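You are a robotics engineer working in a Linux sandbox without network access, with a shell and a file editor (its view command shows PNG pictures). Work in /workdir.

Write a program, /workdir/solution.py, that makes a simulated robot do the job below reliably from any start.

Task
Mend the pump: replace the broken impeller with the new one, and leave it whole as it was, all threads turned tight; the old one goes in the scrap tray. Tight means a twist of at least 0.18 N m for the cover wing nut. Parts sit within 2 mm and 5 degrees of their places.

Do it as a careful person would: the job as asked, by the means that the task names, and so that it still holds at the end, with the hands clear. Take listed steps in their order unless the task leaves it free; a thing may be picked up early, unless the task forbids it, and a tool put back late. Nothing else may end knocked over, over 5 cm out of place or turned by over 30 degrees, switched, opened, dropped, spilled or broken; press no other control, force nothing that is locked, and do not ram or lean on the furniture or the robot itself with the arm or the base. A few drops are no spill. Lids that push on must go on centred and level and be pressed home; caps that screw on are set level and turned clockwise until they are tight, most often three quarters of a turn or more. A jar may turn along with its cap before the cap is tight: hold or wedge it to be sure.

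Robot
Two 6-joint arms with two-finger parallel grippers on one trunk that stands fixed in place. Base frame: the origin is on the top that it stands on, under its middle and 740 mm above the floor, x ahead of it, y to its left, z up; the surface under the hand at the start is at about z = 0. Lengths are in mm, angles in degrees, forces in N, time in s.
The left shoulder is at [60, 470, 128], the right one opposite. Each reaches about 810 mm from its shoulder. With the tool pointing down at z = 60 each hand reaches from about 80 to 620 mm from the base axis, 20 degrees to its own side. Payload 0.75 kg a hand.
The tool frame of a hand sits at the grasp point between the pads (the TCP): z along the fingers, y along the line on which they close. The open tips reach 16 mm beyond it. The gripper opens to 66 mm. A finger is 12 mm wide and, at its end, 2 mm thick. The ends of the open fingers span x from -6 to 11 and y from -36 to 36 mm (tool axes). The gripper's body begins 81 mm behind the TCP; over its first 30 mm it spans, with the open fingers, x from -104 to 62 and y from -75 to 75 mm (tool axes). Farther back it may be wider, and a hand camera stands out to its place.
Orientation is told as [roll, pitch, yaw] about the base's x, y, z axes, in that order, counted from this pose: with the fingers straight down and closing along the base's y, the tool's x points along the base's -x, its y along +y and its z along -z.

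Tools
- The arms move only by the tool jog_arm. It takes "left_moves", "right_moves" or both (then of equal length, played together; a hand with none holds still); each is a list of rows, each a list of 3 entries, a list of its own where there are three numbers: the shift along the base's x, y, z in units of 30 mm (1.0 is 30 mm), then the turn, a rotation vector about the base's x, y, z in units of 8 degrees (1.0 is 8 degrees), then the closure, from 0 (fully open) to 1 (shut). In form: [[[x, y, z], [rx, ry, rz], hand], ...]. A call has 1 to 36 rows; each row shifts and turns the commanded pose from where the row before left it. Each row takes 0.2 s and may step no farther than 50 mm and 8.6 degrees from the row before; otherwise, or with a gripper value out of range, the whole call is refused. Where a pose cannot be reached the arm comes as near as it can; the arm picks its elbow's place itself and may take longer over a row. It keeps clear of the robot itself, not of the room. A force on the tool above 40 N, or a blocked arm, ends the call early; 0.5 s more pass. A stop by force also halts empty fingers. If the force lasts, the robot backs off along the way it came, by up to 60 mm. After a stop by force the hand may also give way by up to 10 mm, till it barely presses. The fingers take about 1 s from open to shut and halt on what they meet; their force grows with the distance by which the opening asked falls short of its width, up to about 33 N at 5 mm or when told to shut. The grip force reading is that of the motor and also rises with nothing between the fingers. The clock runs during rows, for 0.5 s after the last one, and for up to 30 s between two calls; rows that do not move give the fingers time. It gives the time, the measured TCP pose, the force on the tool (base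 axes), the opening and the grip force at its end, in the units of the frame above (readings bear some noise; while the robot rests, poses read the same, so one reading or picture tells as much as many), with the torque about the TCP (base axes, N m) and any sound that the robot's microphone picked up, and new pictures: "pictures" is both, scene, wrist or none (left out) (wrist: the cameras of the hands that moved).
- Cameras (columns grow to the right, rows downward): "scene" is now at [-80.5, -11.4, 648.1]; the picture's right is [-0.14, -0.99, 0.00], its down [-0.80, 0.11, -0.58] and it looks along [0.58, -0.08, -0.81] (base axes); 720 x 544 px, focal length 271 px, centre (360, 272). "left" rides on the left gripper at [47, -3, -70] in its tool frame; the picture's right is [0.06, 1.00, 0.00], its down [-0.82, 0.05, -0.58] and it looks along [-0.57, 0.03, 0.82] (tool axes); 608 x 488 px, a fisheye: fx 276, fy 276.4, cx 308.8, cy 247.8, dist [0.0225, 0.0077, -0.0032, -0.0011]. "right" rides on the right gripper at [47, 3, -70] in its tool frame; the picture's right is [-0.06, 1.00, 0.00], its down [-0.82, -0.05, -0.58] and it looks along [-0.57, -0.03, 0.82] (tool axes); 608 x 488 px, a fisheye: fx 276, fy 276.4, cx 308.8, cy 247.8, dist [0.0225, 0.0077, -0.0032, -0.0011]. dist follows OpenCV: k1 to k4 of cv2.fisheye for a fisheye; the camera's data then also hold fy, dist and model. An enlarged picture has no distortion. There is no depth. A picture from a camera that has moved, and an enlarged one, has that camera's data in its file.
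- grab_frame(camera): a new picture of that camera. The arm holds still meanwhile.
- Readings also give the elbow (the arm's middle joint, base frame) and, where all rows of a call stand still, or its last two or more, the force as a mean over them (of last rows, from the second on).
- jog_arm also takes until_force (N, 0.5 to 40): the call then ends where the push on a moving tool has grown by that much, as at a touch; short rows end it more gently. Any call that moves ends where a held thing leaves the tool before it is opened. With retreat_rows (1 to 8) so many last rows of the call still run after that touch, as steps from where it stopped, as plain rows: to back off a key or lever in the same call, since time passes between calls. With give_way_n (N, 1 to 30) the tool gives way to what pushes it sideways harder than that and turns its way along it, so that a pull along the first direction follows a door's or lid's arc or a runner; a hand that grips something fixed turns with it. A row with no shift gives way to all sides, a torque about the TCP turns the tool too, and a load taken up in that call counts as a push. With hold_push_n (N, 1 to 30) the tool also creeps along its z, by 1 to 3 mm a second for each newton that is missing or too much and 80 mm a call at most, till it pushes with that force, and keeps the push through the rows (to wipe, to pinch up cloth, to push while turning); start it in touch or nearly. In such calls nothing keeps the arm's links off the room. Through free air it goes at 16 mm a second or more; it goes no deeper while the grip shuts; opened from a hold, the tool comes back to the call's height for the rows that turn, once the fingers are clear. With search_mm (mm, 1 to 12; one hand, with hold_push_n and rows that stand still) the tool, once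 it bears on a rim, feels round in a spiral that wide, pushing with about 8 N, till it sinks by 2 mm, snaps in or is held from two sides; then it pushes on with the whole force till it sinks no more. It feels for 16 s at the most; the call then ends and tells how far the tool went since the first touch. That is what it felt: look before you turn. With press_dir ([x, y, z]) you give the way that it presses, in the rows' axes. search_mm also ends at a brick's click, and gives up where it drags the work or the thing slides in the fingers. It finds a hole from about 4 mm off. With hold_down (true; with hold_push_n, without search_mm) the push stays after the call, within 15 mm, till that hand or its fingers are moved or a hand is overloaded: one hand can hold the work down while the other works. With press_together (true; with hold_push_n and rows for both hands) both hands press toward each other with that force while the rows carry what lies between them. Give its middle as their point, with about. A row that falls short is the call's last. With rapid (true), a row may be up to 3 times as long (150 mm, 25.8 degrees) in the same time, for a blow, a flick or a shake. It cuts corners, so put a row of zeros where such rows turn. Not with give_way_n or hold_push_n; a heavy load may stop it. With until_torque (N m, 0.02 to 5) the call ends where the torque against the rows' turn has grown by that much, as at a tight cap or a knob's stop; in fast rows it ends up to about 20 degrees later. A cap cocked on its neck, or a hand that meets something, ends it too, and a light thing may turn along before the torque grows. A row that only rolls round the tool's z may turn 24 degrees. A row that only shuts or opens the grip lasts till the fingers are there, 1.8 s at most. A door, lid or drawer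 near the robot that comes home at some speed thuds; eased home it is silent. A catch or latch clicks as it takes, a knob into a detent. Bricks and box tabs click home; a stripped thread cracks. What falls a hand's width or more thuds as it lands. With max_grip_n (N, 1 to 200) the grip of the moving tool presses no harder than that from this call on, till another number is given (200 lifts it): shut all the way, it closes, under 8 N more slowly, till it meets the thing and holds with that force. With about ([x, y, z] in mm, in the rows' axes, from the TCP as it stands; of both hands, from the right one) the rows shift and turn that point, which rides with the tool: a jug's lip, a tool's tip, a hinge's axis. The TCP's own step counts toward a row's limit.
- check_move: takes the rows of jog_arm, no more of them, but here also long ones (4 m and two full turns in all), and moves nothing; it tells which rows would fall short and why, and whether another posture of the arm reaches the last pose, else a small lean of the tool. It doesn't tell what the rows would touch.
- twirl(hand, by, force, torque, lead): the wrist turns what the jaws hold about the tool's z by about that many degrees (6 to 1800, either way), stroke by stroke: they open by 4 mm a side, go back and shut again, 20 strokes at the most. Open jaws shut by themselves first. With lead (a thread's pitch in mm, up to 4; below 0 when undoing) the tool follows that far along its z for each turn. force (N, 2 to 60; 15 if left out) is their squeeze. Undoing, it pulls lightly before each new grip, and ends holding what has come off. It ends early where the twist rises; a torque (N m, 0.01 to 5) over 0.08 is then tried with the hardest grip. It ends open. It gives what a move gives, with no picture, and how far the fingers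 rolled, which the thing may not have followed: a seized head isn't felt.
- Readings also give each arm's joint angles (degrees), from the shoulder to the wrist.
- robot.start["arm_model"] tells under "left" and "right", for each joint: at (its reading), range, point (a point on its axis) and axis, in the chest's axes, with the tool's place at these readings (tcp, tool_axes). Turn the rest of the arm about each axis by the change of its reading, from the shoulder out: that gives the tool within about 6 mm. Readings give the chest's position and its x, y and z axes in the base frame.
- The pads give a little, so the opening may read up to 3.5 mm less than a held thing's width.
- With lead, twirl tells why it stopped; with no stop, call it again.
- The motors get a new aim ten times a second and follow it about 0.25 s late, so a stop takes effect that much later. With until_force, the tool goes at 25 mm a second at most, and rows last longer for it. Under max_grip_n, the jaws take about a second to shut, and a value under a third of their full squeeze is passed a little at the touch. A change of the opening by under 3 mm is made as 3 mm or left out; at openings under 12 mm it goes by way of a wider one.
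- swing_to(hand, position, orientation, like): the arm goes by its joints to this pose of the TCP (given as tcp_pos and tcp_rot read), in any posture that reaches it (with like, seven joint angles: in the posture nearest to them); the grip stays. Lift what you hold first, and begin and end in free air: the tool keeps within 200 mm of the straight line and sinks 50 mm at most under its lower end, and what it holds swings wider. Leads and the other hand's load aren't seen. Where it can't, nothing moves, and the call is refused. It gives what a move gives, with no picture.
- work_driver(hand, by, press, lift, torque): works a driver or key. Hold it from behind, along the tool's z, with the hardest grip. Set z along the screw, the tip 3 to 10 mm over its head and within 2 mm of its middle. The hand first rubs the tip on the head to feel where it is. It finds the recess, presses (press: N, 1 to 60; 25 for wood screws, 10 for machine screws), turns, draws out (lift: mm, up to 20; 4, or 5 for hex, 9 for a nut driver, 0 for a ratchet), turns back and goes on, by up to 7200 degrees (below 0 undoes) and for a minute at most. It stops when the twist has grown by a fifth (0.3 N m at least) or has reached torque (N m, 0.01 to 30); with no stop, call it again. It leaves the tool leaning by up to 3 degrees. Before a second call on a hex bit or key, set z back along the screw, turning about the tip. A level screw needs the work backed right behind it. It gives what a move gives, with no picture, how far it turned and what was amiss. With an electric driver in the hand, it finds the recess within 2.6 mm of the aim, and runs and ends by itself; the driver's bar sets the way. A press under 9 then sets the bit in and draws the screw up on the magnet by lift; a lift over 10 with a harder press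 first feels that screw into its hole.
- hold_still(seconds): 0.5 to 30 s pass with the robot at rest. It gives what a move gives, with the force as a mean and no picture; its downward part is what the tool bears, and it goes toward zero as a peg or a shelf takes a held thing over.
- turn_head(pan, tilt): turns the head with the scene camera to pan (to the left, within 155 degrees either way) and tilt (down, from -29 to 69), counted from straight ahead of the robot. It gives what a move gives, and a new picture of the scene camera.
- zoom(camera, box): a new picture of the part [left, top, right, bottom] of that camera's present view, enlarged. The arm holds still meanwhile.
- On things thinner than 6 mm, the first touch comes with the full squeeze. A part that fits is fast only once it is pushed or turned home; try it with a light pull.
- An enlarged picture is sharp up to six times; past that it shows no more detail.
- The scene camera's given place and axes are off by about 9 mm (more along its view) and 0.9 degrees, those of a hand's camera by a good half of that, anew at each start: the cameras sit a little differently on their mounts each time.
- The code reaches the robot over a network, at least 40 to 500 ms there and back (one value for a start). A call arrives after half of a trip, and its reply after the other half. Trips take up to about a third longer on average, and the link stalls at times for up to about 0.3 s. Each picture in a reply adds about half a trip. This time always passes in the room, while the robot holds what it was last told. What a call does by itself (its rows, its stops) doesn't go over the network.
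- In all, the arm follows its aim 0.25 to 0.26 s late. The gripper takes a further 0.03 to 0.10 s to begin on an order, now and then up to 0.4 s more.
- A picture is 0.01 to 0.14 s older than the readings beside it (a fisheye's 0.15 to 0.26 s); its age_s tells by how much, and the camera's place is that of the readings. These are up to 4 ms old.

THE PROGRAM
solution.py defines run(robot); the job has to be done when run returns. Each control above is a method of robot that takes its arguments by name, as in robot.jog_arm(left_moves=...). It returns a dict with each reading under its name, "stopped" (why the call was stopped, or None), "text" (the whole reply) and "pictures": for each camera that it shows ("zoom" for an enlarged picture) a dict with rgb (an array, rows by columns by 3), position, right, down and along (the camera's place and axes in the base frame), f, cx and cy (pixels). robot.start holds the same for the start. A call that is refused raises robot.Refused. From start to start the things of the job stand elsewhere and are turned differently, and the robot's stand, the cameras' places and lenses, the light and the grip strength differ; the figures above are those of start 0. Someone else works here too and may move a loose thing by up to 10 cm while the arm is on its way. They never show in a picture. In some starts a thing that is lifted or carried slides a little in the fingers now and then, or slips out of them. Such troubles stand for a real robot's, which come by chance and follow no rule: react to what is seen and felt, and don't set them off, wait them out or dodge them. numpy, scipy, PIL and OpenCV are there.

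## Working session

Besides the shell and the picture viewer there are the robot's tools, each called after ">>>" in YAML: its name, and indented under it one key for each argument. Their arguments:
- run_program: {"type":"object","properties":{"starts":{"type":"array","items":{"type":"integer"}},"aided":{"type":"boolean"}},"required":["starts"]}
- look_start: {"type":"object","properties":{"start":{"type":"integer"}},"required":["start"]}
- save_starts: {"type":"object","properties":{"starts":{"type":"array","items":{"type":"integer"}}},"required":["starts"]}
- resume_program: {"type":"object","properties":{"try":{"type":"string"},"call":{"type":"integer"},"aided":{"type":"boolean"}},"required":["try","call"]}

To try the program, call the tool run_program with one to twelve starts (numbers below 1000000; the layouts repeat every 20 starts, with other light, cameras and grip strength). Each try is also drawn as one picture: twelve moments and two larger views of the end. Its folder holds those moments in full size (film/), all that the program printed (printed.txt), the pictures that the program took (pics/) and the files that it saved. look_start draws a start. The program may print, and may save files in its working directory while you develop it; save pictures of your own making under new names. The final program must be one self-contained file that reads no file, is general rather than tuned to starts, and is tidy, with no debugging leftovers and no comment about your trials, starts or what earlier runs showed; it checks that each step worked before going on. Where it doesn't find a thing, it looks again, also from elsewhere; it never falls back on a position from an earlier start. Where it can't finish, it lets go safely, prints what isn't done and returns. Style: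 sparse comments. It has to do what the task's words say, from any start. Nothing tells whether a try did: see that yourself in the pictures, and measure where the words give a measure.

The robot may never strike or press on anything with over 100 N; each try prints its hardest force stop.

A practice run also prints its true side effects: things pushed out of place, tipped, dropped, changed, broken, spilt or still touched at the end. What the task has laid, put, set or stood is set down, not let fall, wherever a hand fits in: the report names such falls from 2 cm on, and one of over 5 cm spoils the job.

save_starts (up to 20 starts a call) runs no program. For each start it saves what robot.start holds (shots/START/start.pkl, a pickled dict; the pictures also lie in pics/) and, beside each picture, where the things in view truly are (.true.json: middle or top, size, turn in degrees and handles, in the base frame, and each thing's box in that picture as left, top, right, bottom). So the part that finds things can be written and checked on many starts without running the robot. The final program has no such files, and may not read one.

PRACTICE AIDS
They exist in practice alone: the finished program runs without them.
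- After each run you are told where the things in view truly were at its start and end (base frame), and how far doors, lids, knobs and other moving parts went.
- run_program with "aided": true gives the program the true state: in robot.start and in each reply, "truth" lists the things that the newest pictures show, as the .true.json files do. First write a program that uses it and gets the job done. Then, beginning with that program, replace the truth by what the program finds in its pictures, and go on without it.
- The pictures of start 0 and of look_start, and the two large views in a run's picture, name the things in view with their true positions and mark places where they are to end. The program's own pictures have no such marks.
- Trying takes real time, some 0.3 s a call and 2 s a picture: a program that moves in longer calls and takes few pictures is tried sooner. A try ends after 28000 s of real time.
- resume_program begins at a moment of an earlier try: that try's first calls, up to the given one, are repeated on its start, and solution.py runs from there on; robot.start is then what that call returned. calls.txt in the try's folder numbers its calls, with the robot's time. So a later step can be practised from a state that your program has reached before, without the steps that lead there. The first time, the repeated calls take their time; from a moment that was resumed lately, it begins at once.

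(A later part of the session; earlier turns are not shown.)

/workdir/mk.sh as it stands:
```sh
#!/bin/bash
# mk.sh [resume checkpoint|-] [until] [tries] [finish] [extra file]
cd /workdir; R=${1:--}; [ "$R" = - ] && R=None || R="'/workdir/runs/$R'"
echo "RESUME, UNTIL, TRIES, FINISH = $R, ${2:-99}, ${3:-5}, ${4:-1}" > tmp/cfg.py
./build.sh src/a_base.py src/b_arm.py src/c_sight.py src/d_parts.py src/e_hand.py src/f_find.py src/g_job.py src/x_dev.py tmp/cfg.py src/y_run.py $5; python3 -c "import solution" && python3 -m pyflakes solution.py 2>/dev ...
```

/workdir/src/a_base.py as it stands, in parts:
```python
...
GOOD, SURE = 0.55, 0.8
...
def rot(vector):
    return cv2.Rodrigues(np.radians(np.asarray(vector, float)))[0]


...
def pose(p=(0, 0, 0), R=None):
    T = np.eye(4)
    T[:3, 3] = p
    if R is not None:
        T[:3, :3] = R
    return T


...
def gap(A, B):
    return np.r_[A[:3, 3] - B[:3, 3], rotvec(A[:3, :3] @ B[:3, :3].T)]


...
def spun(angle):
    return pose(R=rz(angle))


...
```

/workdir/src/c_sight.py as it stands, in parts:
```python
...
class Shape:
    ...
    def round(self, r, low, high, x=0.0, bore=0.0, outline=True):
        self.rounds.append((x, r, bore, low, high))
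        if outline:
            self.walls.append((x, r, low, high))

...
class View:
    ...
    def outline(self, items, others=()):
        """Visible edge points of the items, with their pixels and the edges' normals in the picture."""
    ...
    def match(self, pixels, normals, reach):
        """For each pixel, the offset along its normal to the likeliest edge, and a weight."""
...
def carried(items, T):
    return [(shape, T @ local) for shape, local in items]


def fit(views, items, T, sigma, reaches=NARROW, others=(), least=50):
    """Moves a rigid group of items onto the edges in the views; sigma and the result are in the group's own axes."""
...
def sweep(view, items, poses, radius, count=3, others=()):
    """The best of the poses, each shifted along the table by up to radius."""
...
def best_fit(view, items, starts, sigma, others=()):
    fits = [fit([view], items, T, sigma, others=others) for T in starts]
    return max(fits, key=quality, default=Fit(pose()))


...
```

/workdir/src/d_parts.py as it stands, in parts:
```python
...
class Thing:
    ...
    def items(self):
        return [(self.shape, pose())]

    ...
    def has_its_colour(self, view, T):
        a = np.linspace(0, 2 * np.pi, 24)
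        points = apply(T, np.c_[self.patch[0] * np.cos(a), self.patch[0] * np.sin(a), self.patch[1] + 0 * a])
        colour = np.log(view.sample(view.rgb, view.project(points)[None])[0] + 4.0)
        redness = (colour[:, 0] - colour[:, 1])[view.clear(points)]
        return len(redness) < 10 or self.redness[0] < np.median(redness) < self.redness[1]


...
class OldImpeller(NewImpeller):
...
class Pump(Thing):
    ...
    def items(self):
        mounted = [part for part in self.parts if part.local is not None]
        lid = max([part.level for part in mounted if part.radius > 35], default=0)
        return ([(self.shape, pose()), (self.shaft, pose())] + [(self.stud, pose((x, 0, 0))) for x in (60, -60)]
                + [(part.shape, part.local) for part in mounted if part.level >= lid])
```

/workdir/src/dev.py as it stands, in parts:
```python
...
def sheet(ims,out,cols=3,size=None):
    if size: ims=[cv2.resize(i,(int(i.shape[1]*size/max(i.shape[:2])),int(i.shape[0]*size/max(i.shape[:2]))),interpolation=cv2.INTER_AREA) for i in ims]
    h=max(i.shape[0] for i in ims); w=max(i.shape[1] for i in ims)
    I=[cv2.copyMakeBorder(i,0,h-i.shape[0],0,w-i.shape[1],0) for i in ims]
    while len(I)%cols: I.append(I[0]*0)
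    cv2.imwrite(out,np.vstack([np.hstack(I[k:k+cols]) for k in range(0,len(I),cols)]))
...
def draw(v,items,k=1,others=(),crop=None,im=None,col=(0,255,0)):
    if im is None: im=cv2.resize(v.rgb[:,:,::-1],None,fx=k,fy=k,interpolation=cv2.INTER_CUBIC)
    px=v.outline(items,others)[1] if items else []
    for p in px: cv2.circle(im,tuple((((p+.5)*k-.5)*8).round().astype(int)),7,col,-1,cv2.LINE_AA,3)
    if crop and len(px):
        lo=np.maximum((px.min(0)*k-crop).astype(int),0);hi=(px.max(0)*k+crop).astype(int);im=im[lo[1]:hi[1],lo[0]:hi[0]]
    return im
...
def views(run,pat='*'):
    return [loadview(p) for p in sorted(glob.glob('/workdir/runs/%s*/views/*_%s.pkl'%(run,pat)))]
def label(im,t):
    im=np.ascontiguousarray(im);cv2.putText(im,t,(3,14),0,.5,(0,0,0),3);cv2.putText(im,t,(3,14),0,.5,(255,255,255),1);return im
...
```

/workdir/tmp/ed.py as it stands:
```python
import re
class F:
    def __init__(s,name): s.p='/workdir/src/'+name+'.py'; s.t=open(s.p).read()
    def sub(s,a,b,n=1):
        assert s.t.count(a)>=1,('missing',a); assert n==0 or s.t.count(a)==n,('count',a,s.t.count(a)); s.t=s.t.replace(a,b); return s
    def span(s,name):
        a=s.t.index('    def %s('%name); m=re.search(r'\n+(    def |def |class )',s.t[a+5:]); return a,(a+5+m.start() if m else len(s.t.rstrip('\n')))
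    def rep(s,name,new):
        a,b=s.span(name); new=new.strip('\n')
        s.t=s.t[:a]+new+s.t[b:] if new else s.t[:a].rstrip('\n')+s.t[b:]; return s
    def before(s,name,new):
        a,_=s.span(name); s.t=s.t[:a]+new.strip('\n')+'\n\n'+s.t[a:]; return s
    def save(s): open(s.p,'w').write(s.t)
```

```bash
cd /workdir; cat > tmp/t1.py <<'E'
from c1 import *
import re,c_sight
for r,n in (('035_start25',413),('035_start42',414),('035_start21',414),('034_start5',426)):
    v=[v for v in views(r,'part') if int(v.name[:4])==n][0]
    l=[l for l in open('runs/%s/log.txt'%r) if l.startswith('[%d '%n) and 'part broken' in l][0]
    g=np.array(l.split('[')[2].split(']')[0].split(),float);F=v.extra['T'];T=pose(F[:3,3]-g[:3],rot(g[3:]).T@F[:3,:3]);t=OldImpeller()
    f=fit([v],t.items(),T,(4,4,1.5,.4,.4,8));f2=fit([v],t.items(),f.T,(4,4,1.5,.4,.4,8))
    print(r,v.extra['quality'],f.quality,gap(f.T,F),f2.quality,gap(f2.T,F))
    p,px,nn=v.outline(carried(t.items(),F));o,w=v.match(px,nn,2.8);print(np.round(np.percentile(w*15,[5,25,50,75]),1),np.round(np.percentile(abs(o[w>0]),[25,50,75,90]),1),(w>0).mean())
E
python3 tmp/t1.py
```

```text
035_start25 0.4973821989528796 0.4895833333333333 [ 0.01 -0.02 -0.06 -0.01  0.01  0.55] 0.9267015706806283 [-0.4   0.27  1.36 -0.11 -0.15 -3.34]
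[ 0.  11.3 15.  15. ] [0.7 1.3 2.2 2.5] 0.9109947643979057
035_start42 0.5026455026455027 0.5842105263157895 [ 0.06 -0.04 -0.16 -0.   -0.02 -0.89] 0.9629629629629629 [-0.25  0.17  0.68 -0.04  0.01  5.24]
[ 0.  12.9 15.  15. ] [0.6 1.1 2.1 2.4] 0.9206349206349206
035_start21 0.5760869565217391 0.5597826086956522 [ 0.02 -0.06 -0.16  0.01  0.02 -0.58] 0.8579234972677595 [-0.19  0.33  1.06 -0.17 -0.    2.4 ]
[ 0.5 12.1 15.  15. ] [0.5 0.9 1.4 1.7] 0.9456521739130435
034_start5 0.7606382978723404 0.7446808510638298 [ 0.    0.01  0.02 -0.   -0.01 -0.32] 0.9148936170212766 [ 0.    0.32  0.95 -0.1   0.03 -0.36]
[ 0.   9.3 15.  15. ] [0.6 0.9 1.5 1.8] 0.9361702127659575
```

```bash
cd /workdir; cat > tmp/p1.py <<'E'
import sys; sys.path.insert(0,'/workdir/tmp')
from ed import F
F('c_sight').sub("""        starts = sweep(view, items, [T @ spun(angle) for angle in turns], radius, others=others)
""","""        starts = [found.T] + sweep(view, items, [T @ spun(angle) for angle in turns], radius, others=others)
""").save()
F('f_find').sub("        return found.T if found.quality > GOOD and part.has_its_colour(view, found.T) else None","        return found.T if found.quality > GOOD else None").sub("best_fit(view, part.items(), starts, [3, 3, 3, 4, 4, 8])","best_fit(view, part.items(), [found.T] + starts, [3, 3, 3, 4, 4, 8])").save()
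F('d_parts').sub("redness = (0.1, 0.6)","redness = (0.05, 0.6)").save()
E
python3 tmp/p1.py; ./mk.sh - 99 5 1; df -h /workdir | tail -1; du -sh runs
```

```text
/dev/vda        252G  3.7G   78G   5% /
2.2G	runs
```

>>> run_program:
  starts: [21,43,44,47,48,49,50,51,52,53,54,57]

```text
start 21: the program ran to its end; ended at 1455 s after 883 calls; force stops 0; side effects: none; picture: runs/036_start21/film.png
truly, at the start (base frame, mm): drain pump middle [392.0, -23.0, 59.0], turned -71.0 degrees; new impeller middle [379.0, -243.0, 16.0], turned -81.0 degrees; pump cover middle [383.0, -26.0, 125.0], turned -71.0 degrees; cover wing nut middle [364.0, 30.0, 120.0], turned -71.0 degrees; cover wing nut middle [403.0, -83.0, 120.0], turned -71.0 degrees; scrap tray top [316.0, 185.0, 4.0], turned -89.0 degrees; scrap tray middle [316.0, 185.0, 18.0], turned -89.0 degrees; blue parts tray middle [342.0, -299.0, 8.0], turned -81.0 degrees; drain pump leaflet middle [600.0, -52.0, 133.0], turned -91.0 degrees; yellow t-shirt middle [436.0, 437.0, 34.0], its own corners (two of the hem, then the upper outer ends) [[437.0, 368.0, 2.0], [437.0, 424.0, 1.0], [530.0, 465.0, 1.0], [355.0, 378.0, 5.0]], the middle of its top edge [442.0, 528.0, 2.0], 21% lying open
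truly, at the end (base frame, mm): drain pump middle [392.0, -26.0, 59.0], turned -73.0 degrees; lint screen middle [383.0, -28.0, 112.0], turned -73.0 degrees; pump cover middle [384.0, -28.0, 125.0], turned -73.0 degrees; cover wing nut middle [366.0, 29.0, 120.0], turned 72.0 degrees; cover wing nut middle [400.0, -86.0, 120.0], turned 3.0 degrees; broken impeller middle [321.0, 185.0, 16.0], turned -32.0 degrees; scrap tray top [320.0, 185.0, 4.0], turned -90.0 degrees; blue parts tray middle [342.0, -299.0, 8.0], turned -81.0 degrees; yellow t-shirt middle [436.0, 437.0, 34.0], its own corners (two of the hem, then the upper outer ends) [[437.0, 368.0, 2.0], [437.0, 424.0, 1.0], [530.0, 465.0, 1.0], [355.0, 378.0, 5.0]], the middle of its top edge [442.0, 528.0, 2.0], 21% lying open; scrap tray middle [320.0, 185.0, 18.0], turned -90.0 degrees
Trouble: the right arm is held back

start 43: the program ran to its end; ended at 1334 s after 824 calls; force stops 0; side effects: none; picture: runs/036_start43/film.png
truly, at the start (base frame, mm): drain pump middle [276.0, -11.0, 59.0], turned -95.0 degrees; new impeller middle [369.0, -256.0, 16.0], turned -89.0 degrees; lint screen middle [267.0, -10.0, 112.0], turned -95.0 degrees; pump cover middle [267.0, -10.0, 125.0], turned -95.0 degrees; cover wing nut middle [272.0, 49.0, 120.0], turned -95.0 degrees; cover wing nut middle [262.0, -70.0, 120.0], turned -95.0 degrees; scrap tray top [324.0, 196.0, 4.0], turned -95.0 degrees; scrap tray middle [324.0, 196.0, 18.0], turned -95.0 degrees; drain pump leaflet middle [576.0, -41.0, 133.0], turned -94.0 degrees; blue parts tray middle [325.0, -307.0, 8.0], turned -89.0 degrees; yellow t-shirt middle [437.0, 436.0, 34.0], its own corners (two of the hem, then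 the upper outer ends) [[437.0, 367.0, 2.0], [437.0, 424.0, 1.0], [530.0, 465.0, 1.0], [355.0, 377.0, 5.0]], the middle of its top edge [442.0, 527.0, 2.0], 21% lying open
truly, at the end (base frame, mm): drain pump middle [277.0, -11.0, 59.0], turned -95.0 degrees; lint screen middle [268.0, -9.0, 112.0], turned -96.0 degrees; pump cover middle [268.0, -9.0, 125.0], turned -95.0 degrees; cover wing nut middle [273.0, 50.0, 120.0], turned 83.0 degrees; cover wing nut middle [262.0, -70.0, 120.0], turned 24.0 degrees; broken impeller middle [325.0, 195.0, 16.0], turned -69.0 degrees; scrap tray top [324.0, 196.0, 4.0], turned -95.0 degrees; blue parts tray middle [325.0, -307.0, 8.0], turned -89.0 degrees; yellow t-shirt middle [437.0, 436.0, 34.0], its own corners (two of the hem, then the upper outer ends) [[437.0, 367.0, 2.0], [437.0, 424.0, 1.0], [530.0, 465.0, 1.0], [355.0, 377.0, 5.0]], the middle of its top edge [442.0, 527.0, 2.0], 21% lying open; scrap tray middle [324.0, 196.0, 18.0], turned -95.0 degrees

start 44: the program ran to its end; ended at 1427 s after 870 calls; force stops 0; side effects: none; picture: runs/036_start44/film.png
truly, at the start (base frame, mm): drain pump middle [300.0, -35.0, 59.0], turned -99.0 degrees; new impeller middle [370.0, -256.0, 16.0], turned -83.0 degrees; lint screen middle [291.0, -34.0, 112.0], turned -99.0 degrees; pump cover middle [291.0, -34.0, 125.0], turned -99.0 degrees; cover wing nut middle [301.0, 25.0, 120.0], turned -99.0 degrees; cover wing nut middle [282.0, -93.0, 120.0], turned -99.0 degrees; scrap tray top [337.0, 193.0, 4.0], turned -100.0 degrees; scrap tray middle [337.0, 193.0, 18.0], turned -100.0 degrees; drain pump leaflet middle [573.0, 62.0, 133.0], turned -94.0 degrees; blue parts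 tray middle [332.0, -311.0, 8.0], turned -83.0 degrees; yellow t-shirt middle [436.0, 437.0, 34.0], its own corners (two of the hem, then the upper outer ends) [[437.0, 368.0, 2.0], [437.0, 424.0, 1.0], [530.0, 465.0, 1.0], [355.0, 378.0, 5.0]], the middle of its top edge [442.0, 528.0, 2.0], 21% lying open
truly, at the end (base frame, mm): drain pump middle [302.0, -37.0, 59.0], turned -101.0 degrees; lint screen middle [293.0, -35.0, 112.0], turned -96.0 degrees; pump cover middle [293.0, -35.0, 125.0], turned -101.0 degrees; cover wing nut middle [305.0, 24.0, 120.0], turned 89.0 degrees; cover wing nut middle [282.0, -94.0, 120.0], turned -54.0 degrees; broken impeller middle [337.0, 190.0, 16.0], turned -79.0 degrees; scrap tray top [337.0, 193.0, 4.0], turned -100.0 degrees; blue parts tray middle [332.0, -311.0, 8.0], turned -83.0 degrees; yellow t-shirt middle [436.0, 437.0, 34.0], its own corners (two of the hem, then the upper outer ends) [[437.0, 368.0, 2.0], [437.0, 424.0, 1.0], [530.0, 465.0, 1.0], [355.0, 378.0, 5.0]], the middle of its top edge [442.0, 528.0, 2.0], 21% lying open; scrap tray middle [337.0, 193.0, 18.0], turned -100.0 degrees
Trouble: the cover is not where it was

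start 47: the program ran to its end; ended at 1400 s after 852 calls; force stops 0; side effects: none; picture: runs/036_start47/film.png
truly, at the start (base frame, mm): drain pump middle [208.0, 17.0, 59.0], turned -147.0 degrees; new impeller middle [291.0, -206.0, 16.0], turned -73.0 degrees; lint screen middle [203.0, 25.0, 112.0], turned -147.0 degrees; pump cover middle [203.0, 25.0, 125.0], turned -147.0 degrees; cover wing nut middle [253.0, 58.0, 120.0], turned -147.0 degrees; cover wing nut middle [153.0, -9.0, 120.0], turned -147.0 degrees; scrap tray top [253.0, 241.0, 4.0], turned -121.0 degrees; drain pump leaflet middle [502.0, 107.0, 133.0], turned -90.0 degrees; scrap tray middle [253.0, 241.0, 18.0], turned -121.0 degrees; yellow t-shirt middle [336.0, 487.0, 34.0], its own corners (two of the hem, then the upper outer ends) [[337.0, 418.0, 2.0], [337.0, 474.0, 1.0], [430.0, 515.0, 1.0], [255.0, 427.0, 5.0]], the middle of its top edge [342.0, 578.0, 2.0], 21% lying open; blue parts tray middle [263.0, -267.0, 8.0], turned -73.0 degrees
truly, at the end (base frame, mm): drain pump middle [208.0, 16.0, 59.0], turned -147.0 degrees; lint screen middle [203.0, 24.0, 112.0], turned -146.0 degrees; pump cover middle [202.0, 24.0, 125.0], turned -147.0 degrees; cover wing nut middle [253.0, 57.0, 120.0], turned 78.0 degrees; cover wing nut middle [153.0, -9.0, 120.0], turned 47.0 degrees; broken impeller middle [258.0, 243.0, 16.0], turned -120.0 degrees; scrap tray top [258.0, 244.0, 4.0], turned -121.0 degrees; blue parts tray middle [263.0, -267.0, 8.0], turned -73.0 degrees; scrap tray middle [258.0, 244.0, 18.0], turned -121.0 degrees; yellow t-shirt middle [336.0, 487.0, 34.0], its own corners (two of the hem, then the upper outer ends) [[337.0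, 418.0, 2.0], [337.0, 474.0, 1.0], [430.0, 515.0, 1.0], [255.0, 427.0, 5.0]], the middle of its top edge [342.0, 578.0, 2.0], 21% lying open; drain pump leaflet middle [502.0, 107.0, 133.0], turned -90.0 degrees

start 48: the program ran to its end; ended at 1097 s after 816 calls; force stops 0; side effects: none; picture: runs/036_start48/film.png
truly, at the start (base frame, mm): drain pump middle [243.0, -28.0, 59.0], turned -86.0 degrees; new impeller middle [376.0, -234.0, 16.0], turned -91.0 degrees; lint screen middle [234.0, -29.0, 112.0], turned -86.0 degrees; pump cover middle [234.0, -29.0, 125.0], turned -86.0 degrees; cover wing nut middle [231.0, 31.0, 120.0], turned -86.0 degrees; cover wing nut middle [238.0, -89.0, 120.0], turned -86.0 degrees; scrap tray top [328.0, 195.0, 4.0], turned -114.0 degrees; scrap tray middle [328.0, 195.0, 18.0], turned -114.0 degrees; blue parts tray middle [331.0, -284.0, 8.0], turned -91.0 degrees; drain pump leaflet middle [579.0, -70.0, 133.0], turned -86.0 degrees; yellow t-shirt middle [437.0, 436.0, 34.0], its own corners (two of the hem, then the upper outer ends) [[437.0, 367.0, 2.0], [437.0, 424.0, 1.0], [530.0, 465.0, 1.0], [355.0, 377.0, 5.0]], the middle of its top edge [442.0, 527.0, 2.0], 21% lying open
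truly, at the end (base frame, mm): drain pump middle [244.0, -27.0, 59.0], turned -86.0 degrees; lint screen middle [235.0, -28.0, 112.0], turned -86.0 degrees; pump cover middle [236.0, -28.0, 125.0], turned -85.0 degrees; cover wing nut middle [231.0, 32.0, 120.0], turned 64.0 degrees; cover wing nut middle [240.0, -88.0, 120.0], turned 25.0 degrees; broken impeller middle [330.0, 193.0, 16.0], turned -62.0 degrees; scrap tray top [328.0, 195.0, 4.0], turned -114.0 degrees; blue parts tray middle [331.0, -284.0, 8.0], turned -91.0 degrees; yellow t-shirt middle [437.0, 436.0, 34.0], its own corners (two of the hem, then the upper outer ends) [[437.0, 367.0, 2.0], [437.0, 424.0, 1.0], [530.0, 465.0, 1.0], [355.0, 377.0, 5.0]], the middle of its top edge [442.0, 527.0, 2.0], 21% lying open; scrap tray middle [328.0, 195.0, 18.0], turned -114.0 degrees
Trouble: the new impeller is not where it was

start 49: the program ran to its end; ended at 1109 s after 850 calls; force stops 0; side effects: none; picture: runs/036_start49/film.png
truly, at the start (base frame, mm): drain pump middle [259.0, -21.0, 59.0], turned -115.0 degrees; new impeller middle [385.0, -256.0, 16.0], turned -93.0 degrees; lint screen middle [250.0, -17.0, 112.0], turned -115.0 degrees; pump cover middle [250.0, -17.0, 125.0], turned -115.0 degrees; cover wing nut middle [276.0, 37.0, 120.0], turned -115.0 degrees; cover wing nut middle [225.0, -72.0, 120.0], turned -115.0 degrees; scrap tray top [368.0, 182.0, 4.0], turned -101.0 degrees; scrap tray middle [368.0, 182.0, 18.0], turned -101.0 degrees; blue parts tray middle [337.0, -304.0, 8.0], turned -93.0 degrees; drain pump leaflet middle [582.0, -6.0, 133.0], turned -93.0 degrees
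truly, at the end (base frame, mm): drain pump middle [260.0, -21.0, 59.0], turned -115.0 degrees; lint screen middle [251.0, -18.0, 112.0], turned -115.0 degrees; pump cover middle [251.0, -18.0, 125.0], turned -115.0 degrees; cover wing nut middle [277.0, 37.0, 120.0], turned 52.0 degrees; cover wing nut middle [226.0, -72.0, 120.0], turned 25.0 degrees; broken impeller middle [372.0, 182.0, 16.0], turned -90.0 degrees; scrap tray top [368.0, 182.0, 4.0], turned -101.0 degrees; blue parts tray middle [337.0, -304.0, 8.0], turned -93.0 degrees; yellow t-shirt middle [437.0, 436.0, 34.0], its own corners (two of the hem, then the upper outer ends) [[437.0, 367.0, 2.0], [437.0, 424.0, 1.0], [530.0, 465.0, 1.0], [355.0, 377.0, 5.0]], the middle of its top edge [442.0, 527.0, 2.0], 21% lying open; scrap tray middle [368.0, 182.0, 18.0], turned -101.0 degrees
Trouble: the new impeller is not where it was

start 50: the program ran to its end; ended at 1180 s after 864 calls; force stops 0; side effects: none; picture: runs/036_start50/film.png
truly, at the start (base frame, mm): drain pump middle [175.0, 42.0, 59.0], turned -95.0 degrees; new impeller middle [323.0, -207.0, 16.0], turned -87.0 degrees; lint screen middle [166.0, 43.0, 112.0], turned -95.0 degrees; pump cover middle [166.0, 43.0, 125.0], turned -95.0 degrees; cover wing nut middle [172.0, 103.0, 120.0], turned -95.0 degrees; cover wing nut middle [161.0, -17.0, 120.0], turned -95.0 degrees; scrap tray top [260.0, 248.0, 4.0], turned -98.0 degrees; scrap tray middle [260.0, 248.0, 18.0], turned -98.0 degrees; yellow t-shirt middle [387.0, 486.0, 34.0], its own corners (two of the hem, then the upper outer ends) [[387.0, 417.0, 2.0], [387.0, 474.0, 1.0], [480.0, 515.0, 1.0], [305.0, 427.0, 5.0]], the middle of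 its top edge [392.0, 577.0, 2.0], 21% lying open; drain pump leaflet middle [523.0, -93.0, 133.0], turned -93.0 degrees; blue parts tray middle [281.0, -259.0, 8.0], turned -87.0 degrees
truly, at the end (base frame, mm): drain pump middle [175.0, 42.0, 59.0], turned -96.0 degrees; lint screen middle [166.0, 43.0, 112.0], turned -98.0 degrees; pump cover middle [165.0, 42.0, 125.0], turned -95.0 degrees; cover wing nut middle [172.0, 102.0, 120.0], turned 75.0 degrees; cover wing nut middle [160.0, -17.0, 120.0], turned 42.0 degrees; broken impeller middle [262.0, 248.0, 16.0], turned -69.0 degrees; scrap tray top [263.0, 248.0, 4.0], turned -99.0 degrees; blue parts tray middle [281.0, -259.0, 8.0], turned -87.0 degrees; scrap tray middle [263.0, 248.0, 18.0], turned -99.0 degrees; yellow t-shirt middle [387.0, 486.0, 34.0], its own corners (two of the hem, then the upper outer ends) [[387.0, 417.0, 2.0], [387.0, 474.0, 1.0], [480.0, 515.0, 1.0], [305.0, 427.0, 5.0]], the middle of its top edge [392.0, 577.0, 2.0], 21% lying open; drain pump leaflet middle [523.0, -93.0, 133.0], turned -93.0 degrees

start 51: the program ran to its end; ended at 1179 s after 910 calls; force stops 0; side effects: none; picture: runs/036_start51/film.png
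truly, at the start (base frame, mm): drain pump middle [273.0, 4.0, 59.0], turned -115.0 degrees; new impeller middle [381.0, -225.0, 16.0], turned -90.0 degrees; lint screen middle [264.0, 8.0, 112.0], turned -115.0 degrees; pump cover middle [264.0, 8.0, 125.0], turned -115.0 degrees; cover wing nut middle [290.0, 62.0, 120.0], turned -115.0 degrees; cover wing nut middle [239.0, -46.0, 120.0], turned -115.0 degrees; scrap tray top [325.0, 196.0, 4.0], turned -82.0 degrees; scrap tray middle [325.0, 196.0, 18.0], turned -82.0 degrees; drain pump leaflet middle [563.0, -36.0, 133.0], turned -90.0 degrees; blue parts tray middle [336.0, -275.0, 8.0], turned -90.0 degrees; yellow t-shirt middle [436.0, 437.0, 34.0], its own corners (two of the hem, then the upper outer ends) [[437.0, 368.0, 2.0], [437.0, 424.0, 1.0], [530.0, 465.0, 1.0], [355.0, 378.0, 5.0]], the middle of its top edge [442.0, 528.0, 2.0], 21% lying open
truly, at the end (base frame, mm): drain pump middle [272.0, 4.0, 59.0], turned -115.0 degrees; lint screen middle [264.0, 8.0, 112.0], turned -115.0 degrees; pump cover middle [265.0, 8.0, 125.0], turned -115.0 degrees; cover wing nut middle [290.0, 63.0, 120.0], turned 80.0 degrees; cover wing nut middle [239.0, -46.0, 120.0], turned 28.0 degrees; broken impeller middle [325.0, 197.0, 16.0], turned -96.0 degrees; scrap tray top [325.0, 196.0, 4.0], turned -82.0 degrees; blue parts tray middle [336.0, -275.0, 8.0], turned -90.0 degrees; yellow t-shirt middle [436.0, 437.0, 34.0], its own corners (two of the hem, then the upper outer ends) [[437.0, 368.0, 2.0], [437.0, 424.0, 1.0], [530.0, 465.0, 1.0], [355.0, 378.0, 5.0]], the middle of its top edge [442.0, 528.0, 2.0], 21% lying open; scrap tray middle [325.0, 196.0, 18.0], turned -82.0 degrees

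start 52: the program ran to its end; ended at 1221 s after 862 calls; force stops 0; side effects: none; picture: runs/036_start52/film.png
truly, at the start (base frame, mm): drain pump middle [252.0, -51.0, 59.0], turned -127.0 degrees; new impeller middle [375.0, -250.0, 16.0], turned -92.0 degrees; pump cover middle [244.0, -45.0, 125.0], turned -127.0 degrees; cover wing nut middle [280.0, 3.0, 120.0], turned -127.0 degrees; cover wing nut middle [208.0, -93.0, 120.0], turned -127.0 degrees; scrap tray top [304.0, 158.0, 4.0], turned -67.0 degrees; scrap tray middle [304.0, 158.0, 18.0], turned -67.0 degrees; blue parts tray middle [329.0, -299.0, 8.0], turned -92.0 degrees; drain pump leaflet middle [595.0, -69.0, 133.0], turned -89.0 degrees; yellow t-shirt middle [437.0, 436.0, 34.0], its own corners (two of the hem, then the upper outer ends) [[437.0, 367.0, 2.0], [437.0, 424.0, 1.0], [530.0, 465.0, 1.0], [355.0, 377.0, 5.0]], the middle of its top edge [442.0, 527.0, 2.0], 21% lying open
truly, at the end (base frame, mm): drain pump middle [252.0, -46.0, 59.0], turned -125.0 degrees; lint screen middle [244.0, -41.0, 112.0], turned -126.0 degrees; pump cover middle [244.0, -41.0, 125.0], turned -125.0 degrees; cover wing nut middle [279.0, 8.0, 120.0], turned 83.0 degrees; cover wing nut middle [210.0, -90.0, 120.0], turned 43.0 degrees; broken impeller middle [305.0, 159.0, 16.0], turned -110.0 degrees; scrap tray top [304.0, 158.0, 4.0], turned -67.0 degrees; blue parts tray middle [329.0, -299.0, 8.0], turned -92.0 degrees; yellow t-shirt middle [437.0, 436.0, 34.0], its own corners (two of the hem, then the upper outer ends) [[437.0, 367.0, 2.0], [437.0, 424.0, 1.0], [530.0, 465.0, 1.0], [355.0, 377.0, 5.0]], the middle of its top edge [442.0, 527.0, 2.0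], 21% lying open; scrap tray middle [304.0, 158.0, 18.0], turned -67.0 degrees
Trouble: the new impeller is not where it was

start 53: the program ran to its end; ended at 1122 s after 829 calls; force stops 0; side effects: none; picture: runs/036_start53/film.png
truly, at the start (base frame, mm): drain pump middle [302.0, -36.0, 59.0], turned -99.0 degrees; new impeller middle [380.0, -250.0, 16.0], turned -90.0 degrees; lint screen middle [293.0, -35.0, 112.0], turned -99.0 degrees; pump cover middle [293.0, -35.0, 125.0], turned -99.0 degrees; cover wing nut middle [302.0, 24.0, 120.0], turned -99.0 degrees; cover wing nut middle [284.0, -94.0, 120.0], turned -99.0 degrees; scrap tray top [331.0, 181.0, 4.0], turned -73.0 degrees; scrap tray middle [331.0, 181.0, 18.0], turned -73.0 degrees; drain pump leaflet middle [569.0, -127.0, 133.0], turned -87.0 degrees; blue parts tray middle [335.0, -300.0, 8.0], turned -90.0 degrees
truly, at the end (base frame, mm): drain pump middle [301.0, -35.0, 59.0], turned -99.0 degrees; lint screen middle [292.0, -35.0, 112.0], turned -99.0 degrees; pump cover middle [291.0, -34.0, 125.0], turned -99.0 degrees; cover wing nut middle [301.0, 26.0, 120.0], turned 85.0 degrees; cover wing nut middle [282.0, -93.0, 120.0], turned 22.0 degrees; broken impeller middle [332.0, 181.0, 16.0], turned -79.0 degrees; scrap tray top [331.0, 181.0, 4.0], turned -73.0 degrees; blue parts tray middle [335.0, -300.0, 8.0], turned -90.0 degrees; yellow t-shirt middle [436.0, 437.0, 34.0], its own corners (two of the hem, then the upper outer ends) [[437.0, 368.0, 2.0], [437.0, 424.0, 1.0], [530.0, 465.0, 1.0], [355.0, 378.0, 5.0]], the middle of its top edge [442.0, 528.0, 2.0], 21% lying open; scrap tray middle [331.0, 181.0, 18.0], turned -73.0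 degrees; drain pump leaflet middle [569.0, -127.0, 133.0], turned -87.0 degrees

start 54: the program ran to its end; ended at 779 s after 463 calls; force stops 5, the hardest at 55 N; side effects: none; picture: runs/036_start54/film.png
truly, at the start (base frame, mm): drain pump middle [267.0, -35.0, 59.0], turned -65.0 degrees; new impeller middle [398.0, -256.0, 16.0], turned -82.0 degrees; lint screen middle [259.0, -39.0, 112.0], turned -65.0 degrees; pump cover middle [259.0, -39.0, 125.0], turned -65.0 degrees; cover wing nut middle [233.0, 15.0, 120.0], turned -65.0 degrees; cover wing nut middle [284.0, -93.0, 120.0], turned -65.0 degrees; scrap tray top [313.0, 196.0, 4.0], turned -88.0 degrees; scrap tray middle [313.0, 196.0, 18.0], turned -88.0 degrees; drain pump leaflet middle [578.0, 68.0, 133.0], turned -91.0 degrees; blue parts tray middle [360.0, -312.0, 8.0], turned -82.0 degrees; yellow t-shirt middle [436.0, 437.0, 34.0], its own corners (two of the hem, then the upper outer ends) [[437.0, 368.0, 2.0], [437.0, 424.0, 1.0], [530.0, 465.0, 1.0], [355.0, 378.0, 5.0]], the middle of its top edge [442.0, 528.0, 2.0], 21% lying open
truly, at the end (base frame, mm): drain pump middle [272.0, -37.0, 59.0], turned -57.0 degrees; new impeller middle [401.0, -258.0, 16.0], turned -82.0 degrees; lint screen middle [6.0, -255.0, 12.0], turned -77.0 degrees; pump cover middle [114.0, -159.0, 20.0], turned -11.0 degrees; shaft cap middle [218.0, -200.0, 7.0], turned 69.0 degrees; cover wing nut middle [171.0, 185.0, 10.0], turned -68.0 degrees; cover wing nut middle [198.0, -263.0, 10.0], turned -125.0 degrees; broken impeller middle [314.0, 196.0, 16.0], turned -38.0 degrees; scrap tray top [313.0, 196.0, 4.0], turned -88.0 degrees; blue parts tray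 middle [364.0, -314.0, 8.0], turned -82.0 degrees; scrap tray middle [313.0, 196.0, 18.0], turned -88.0 degrees; yellow t-shirt middle [436.0, 437.0, 34.0], its own corners (two of the hem, then the upper outer ends) [[437.0, 368.0, 2.0], [437.0, 424.0, 1.0], [530.0, 465.0, 1.0], [355.0, 378.0, 5.0]], the middle of its top edge [442.0, 528.0, 2.0], 21% lying open; drain pump leaflet middle [578.0, 68.0, 133.0], turned -91.0 degrees
Trouble: stopped (left hand): the held thing left the tool; the commanded pose is now the measured one
Trouble: stopped in row 19 (right hand): the force on the tool passed its limit at 48 N (the readings are from after the stop); the commanded pose is now the measured one
Trouble: stopped in row 5 (right hand): the force on the tool passed its limit at 53 N (the readings are from after the stop); the commanded pose is now the measured one
Trouble: stopped in row 5 (right hand): the force on the tool passed its limit at 48 N (the readings are from after the stop); the commanded pose is now the measured one
Trouble: stopped in row 5 (right hand): the force on the tool passed its limit at 48 N (the readings are from after the stop); the commanded pose is now the measured one
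Trouble: stopped in row 5 (right hand): the force on the tool passed its limit at 55 N (the readings are from after the stop); the commanded pose is now the measured one
Not done: fit the new impeller

start 57: the program ran to its end; ended at 1004 s after 767 calls; force stops 0; side effects: none; picture: runs/036_start57/film.png
truly, at the start (base frame, mm): drain pump middle [351.0, -12.0, 59.0], turned -88.0 degrees; new impeller middle [389.0, -239.0, 16.0], turned -91.0 degrees; lint screen middle [342.0, -12.0, 112.0], turned -88.0 degrees; pump cover middle [342.0, -12.0, 125.0], turned -88.0 degrees; cover wing nut middle [340.0, 48.0, 120.0], turned -88.0 degrees; cover wing nut middle [344.0, -72.0, 120.0], turned -88.0 degrees; scrap tray top [332.0, 186.0, 4.0], turned -60.0 degrees; scrap tray middle [332.0, 186.0, 18.0], turned -60.0 degrees; drain pump leaflet middle [576.0, -109.0, 133.0], turned -89.0 degrees; blue parts tray middle [343.0, -288.0, 8.0], turned -91.0 degrees; yellow t-shirt middle [437.0, 436.0, 34.0], its own corners (two of the hem, then the upper outer ends) [[437.0, 367.0, 2.0], [437.0, 424.0, 1.0], [530.0, 465.0, 1.0], [355.0, 377.0, 5.0]], the middle of its top edge [442.0, 527.0, 2.0], 21% lying open
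truly, at the end (base frame, mm): drain pump middle [352.0, -14.0, 59.0], turned -89.0 degrees; lint screen middle [343.0, -13.0, 112.0], turned -88.0 degrees; pump cover middle [342.0, -14.0, 125.0], turned -88.0 degrees; shaft cap middle [343.0, -14.0, 91.0], turned 30.0 degrees; cover wing nut middle [201.0, 190.0, 10.0], turned -86.0 degrees; cover wing nut middle [344.0, -74.0, 120.0], turned -27.0 degrees; broken impeller middle [335.0, 184.0, 16.0], turned -46.0 degrees; scrap tray top [332.0, 186.0, 4.0], turned -60.0 degrees; blue parts tray middle [343.0, -288.0, 8.0], turned -91.0 degrees; yellow t-shirt middle [437.0, 436.0, 34.0], its own corners (two of the hem, then the upper outer ends) [[437.0, 367.0, 2.0], [437.0, 424.0, 1.0], [530.0, 465.0, 1.0], [355.0, 377.0, 5.0]], the middle of its top edge [442.0, 527.0, 2.0], 21% lying open; scrap tray middle [332.0, 186.0, 18.0], turned -60.0 degrees; drain pump leaflet middle [576.0, -109.0, 133.0], turned -89.0 degrees
Trouble: the wing nut lies askew in the fingers
Trouble: the wing nut lies askew in the fingers
Trouble: the wing nut lies askew in the fingers
Trouble: the wing nut lies askew in the fingers
Trouble: the wing nut lies askew in the fingers
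Not done: fit the wing nut
```

```bash
cd /workdir; grep -B12 -A12 -m1 "STOPPED" runs/036_start54/log.txt | grep -v "trim\|settled" | sed -E 's/([0-9]\.[0-9]{2})[0-9]+/\1/g; s/ +/ /g' | cut -c1-170; echo; ./lg 036_start54 7 7 "trim|settled" | head -12; sed -n '/^43[0-9] /p;/^44[0-9] /p' runs/036_start54/calls.txt | cut -c1-100; ./lg 036_start54 0 0 "cal |trim"
```

```text
[155 290] tug 1.11 [ 1.2 1.45 14.64 1.8 -1.07 0.08] [ 3.2 2.7 -2.2]
[158 295] held wing nut 0.89 [-0.39 0.06 -0.27 -0.08 -1.31 0.75] width 14.4
[161 300] lay wing nut [ 0.39 0.91 0.39 -0.15 0.01 0.09]
[165 304] part wing nut 0.8 [ 0.16 -0.09 0.19 0.11 -0.05 0.49]
[165 304] CHECKPOINT 02
[165 304] STEP 2 take off the wing nut wall 816
[169 314] pump 0.84 [-0.19 -0.71 0.42 0.01 0.08 1.55]
[170 314] part wing nut 0.98 [ 0.1 0.03 0.54 -0.21 -0.06 0.01]
[176 323] grip wing nut 14.4 [-0.37 0.2 -0.98 0.12 0.12 0.09] 0
[177 325] STOPPED swing_to stopped (left hand): the held thing left the tool; the commanded pose is now the measured one
[177 325] TROUBLE stopped (left hand): the held thing left the tool; the commanded pose is now the measured one
[186 336] pump 0.75 [ 3.91 -3.3 0.52 -0.17 0.02 5.97]
[187 336] part wing nut 0.98 [ 0.18 -0.17 -0.8 0.05 -0.22 -45.8 ]
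[193 346] grip wing nut 14.4 [-0.21 0.1 -0.82 -0.01 0.1 -0.18] 0
[194 348] stroke 64 13.7 [-0.11 0.59 0.18 0.17 0.02] -0.25 0 z 0.67
[197 353] part wing nut 0.97 [ -0.05 -0.24 -0.37 -0.33 0.04 -27.79]

[431 729] STEP 7 fit the new impeller wall 1822
[433 739] STOPPED jog_arm stopped in row 19 (right hand): the force on the tool passed its limit at 48 N (the readings are from after the stop); the commanded pose is now
[433 739] TROUBLE stopped in row 19 (right hand): the force on the tool passed its limit at 48 N (the readings are from after the stop); the commanded pose is now the mea
[439 747] STOPPED jog_arm stopped in row 5 (right hand): the force on the tool passed its limit at 53 N (the readings are from after the stop); the commanded pose is now 
[439 747] TROUBLE stopped in row 5 (right hand): the force on the tool passed its limit at 53 N (the readings are from after the stop); the commanded pose is now the meas
[445 754] STOPPED jog_arm stopped in row 5 (right hand): the force on the tool passed its limit at 48 N (the readings are from after the stop); the commanded pose is now 
[445 754] TROUBLE stopped in row 5 (right hand): the force on the tool passed its limit at 48 N (the readings are from after the stop); the commanded pose is now the meas
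[451 762] STOPPED jog_arm stopped in row 5 (right hand): the force on the tool passed its limit at 48 N (the readings are from after the stop); the commanded pose is now 
[451 762] TROUBLE stopped in row 5 (right hand): the force on the tool passed its limit at 48 N (the readings are from after the stop); the commanded pose is now the meas
[457 769] STOPPED jog_arm stopped in row 5 (right hand): the force on the tool passed its limit at 55 N (the readings are from after the stop); the commanded pose is now 
[457 769] TROUBLE stopped in row 5 (right hand): the force on the tool passed its limit at 55 N (the readings are from after the stop); the commanded pose is now the meas
[463 779] END wall 1880
430 729.4 s swing_to
431 730.2 s zoom
432 734.6 s jog_arm
433 739.4 s jog_arm
434 740.5 s swing_to
435 741.6 s swing_to
436 742.7 s swing_to
437 743.9 s swing_to
438 745.0 s swing_to
439 746.8 s jog_arm
440 747.9 s swing_to
441 749.1 s swing_to
442 750.2 s swing_to
443 751.3 s swing_to
444 752.5 s swing_to
445 754.3 s jog_arm
446 755.4 s swing_to
447 756.5 s swing_to
448 757.7 s swing_to
449 758.9 s swing_to
[0 0] STEP 0 find the pump, the new impeller and the scrap tray wall 0
[6 10] examine pump [261.97 -35.4 2.] 0.93 [253.77 -34.7 10.45] -64 True
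[8 10] examine scrap tray [302.77 202.3 2.] 0.68 [304.11 201.62 7.27] 3 True
[10 10] examine new impeller [250.84 -68.78 2.] 0.78 [248.43 -65.85 -1.17] 19 True
[26 47] left fingers 0.91
[26 47] left misfit 0.82 [-0.92 0.67 -1.02 -0.02 -1.2 -4.36] [-15.84 2.3 -0.25] [2.79 2.8 6. 0.24 0.31 0.22]
[43 88] right fingers 0.82
[43 88] right misfit 0.64 [1.42 0.16 -0.02 -3.34 -0.7 1.87] [1.58 6.36 0.31] [1.6 -2.44 3.85 -0.36 0.3 0.1]
```

```bash
cd /workdir; ./lg 036_start57 12 12 "trim|settled" | head -20; grep -B14 -A6 -m1 "TROUBLE" runs/036_start21/log.txt | sed -E 's/([0-9]\.[0-9]{2})[0-9]+/\1/g; s/ +/ /g' | cut -c1-150; cat > tmp/t1.py <<'E'
from c1 import *
vs=views('036_start57','held')[-6:-3]+[v for v in views('036_start57','part') if v.extra['thing']=='Nut'][-2:]
sheet([label(draw(v,carried(getattr(S,v.extra['thing'])().items(),v.extra['T'])),v.name+' %.2f'%v.extra['quality']) for v in vs],'tmp/a.jpg',3,480)
E
python3 tmp/t1.py
```

```text
[715 938] STEP 12 fit the wing nut wall 2401
[718 946] part wing nut 0.82 [-0.09 0.22 0.55 -0.31 -0.28 -0.1]
[724 953] grip wing nut 14.3 [-0.53 -0.17 -0.76 0.12 0.14 -0.05] 0
[728 959] held wing nut 0.49 [-0.45 -1.06 0.27 4.12 -2.12 3.62] width 13.3
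[728 959] TROUBLE the wing nut lies askew in the fingers
[734 965] held wing nut 0.5 [-0.34 -0.82 0.32 2.15 -1.19 4.29] width 13.3
[734 965] TROUBLE the wing nut lies askew in the fingers
[740 971] held wing nut 0.51 [-0.35 -0.78 0.49 1.99 -0.32 3.56] width 13.3
[740 971] TROUBLE the wing nut lies askew in the fingers
[746 976] held wing nut 0.49 [0. -0.48 0.19 -0.24 0.91 1.6] width 13.3
[746 976] TROUBLE the wing nut lies askew in the fingers
[752 982] held wing nut 0.53 [-0.39 -0.88 0.26 2.54 -2.04 5.8] width 13.3
[752 982] TROUBLE the wing nut lies askew in the fingers
[759 991] held wing nut 0.44 [-0.25 -0.68 0.27 1.23 -0.13 1.75] width 13.3
[762 995] lay wing nut [-0.14 0.05 0.55 -0.02 0.03 -0.21]
[766 998] part wing nut 0.78 [-0.07 -1.08 -0.02 0.26 -0.59 -22.13]
[767 1004] END wall 2512
[437 750] STEP 7 fit the new impeller wall 1868
[440 759] part new impeller 0.89 [-4.16 3.01 2.17 0.11 -0.23 -0.06]
[441 762] settled 0 [-0.34 -0.62 0.34 0.02 -0.13 -0.06]
[443 764] settled 0 [-0.02 -0.49 0.45 -0.02 -0.14 -0.02]
[445 766] grip new impeller 16.2 [ 0.15 0.43 -0.51 0.04 0.1 0.01] 0
[449 774] held new impeller 0.88 [-0.07 0.39 0.34 0.03 -0.15 -0.36] width 16.2
[450 774] pump 0.71 [ 0.15 -0.22 0.47 0.12 0.05 -0. ]
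[455 783] trim [ 0. 0. 0. -0.17 0. 0. ] [-0.03 -0.1 0.37 -0.23 -0.33 0.03] [-0.02 0.02] [0.05 0.03]
[456 784] trim [0. 0. 0. 0.29 0. 0. ] [ 0. 0. -0.07 0.2 0.02 -0.03] [-0.02 0.02] [0.05 0.03]
[457 785] trim [ 0. 0. 0. -0.21 0. 0. ] [-0. -0.01 0.05 -0.18 0.03 0.04] [-0.02 0.02] [0.05 0.03]
[458 786] trim [0. 0. 0. 0.19 0. 0. ] [-0.01 -0.03 -0.02 0.21 0.01 -0.05] [-0.02 0.02] [0.05 0.03]
[459 787] trim [ 0. 0. 0. -0.19 0. 0. ] [ 0.01 -0. -0.11 0.2 0.2 0. ] [-0.02 0.02] [0.05 0.03]
[460 788] trim [ 0. 0.25 -0.24 -0.22 0. 0. ] [-0.01 -0.23 0.19 0.01 -0.45 0.05] [-0.02 0.02] [0.05 0.03]
[461 790] trim [0. 0. 0.33 0. 0. 0. ] [ 0.06 0.58 0.15 -0.06 -0.03 -0.03] [ 0. -0.] [0.07 0.05]
[461 790] TROUBLE the right arm is held back
[469 799] held new impeller 0.85 [-0.32 0.07 -0.1 -0.13 -0.82 -3.47] width 15.8
[470 799] pump 0.79 [-0.26 0.18 0.34 0.07 -0.02 -0.02]
[474 806] settled 0 [-0.05 -0.05 0.55 -0.02 0.17 0.05]
[476 809] approach new impeller (0, 0) 0.61 0 [ 0.08 0.64 24.81 -0.12 0.13 -0.08] [11.1 15.7 4.2]
[480 813] down [ 0. 0.35 0.65 0.23 -0.09 -0.12] [12.7 18.4 2.3]
[484 817] pump 0.78 [ 0.07 0.11 0.51 0.13 -0.02 0.12]
```

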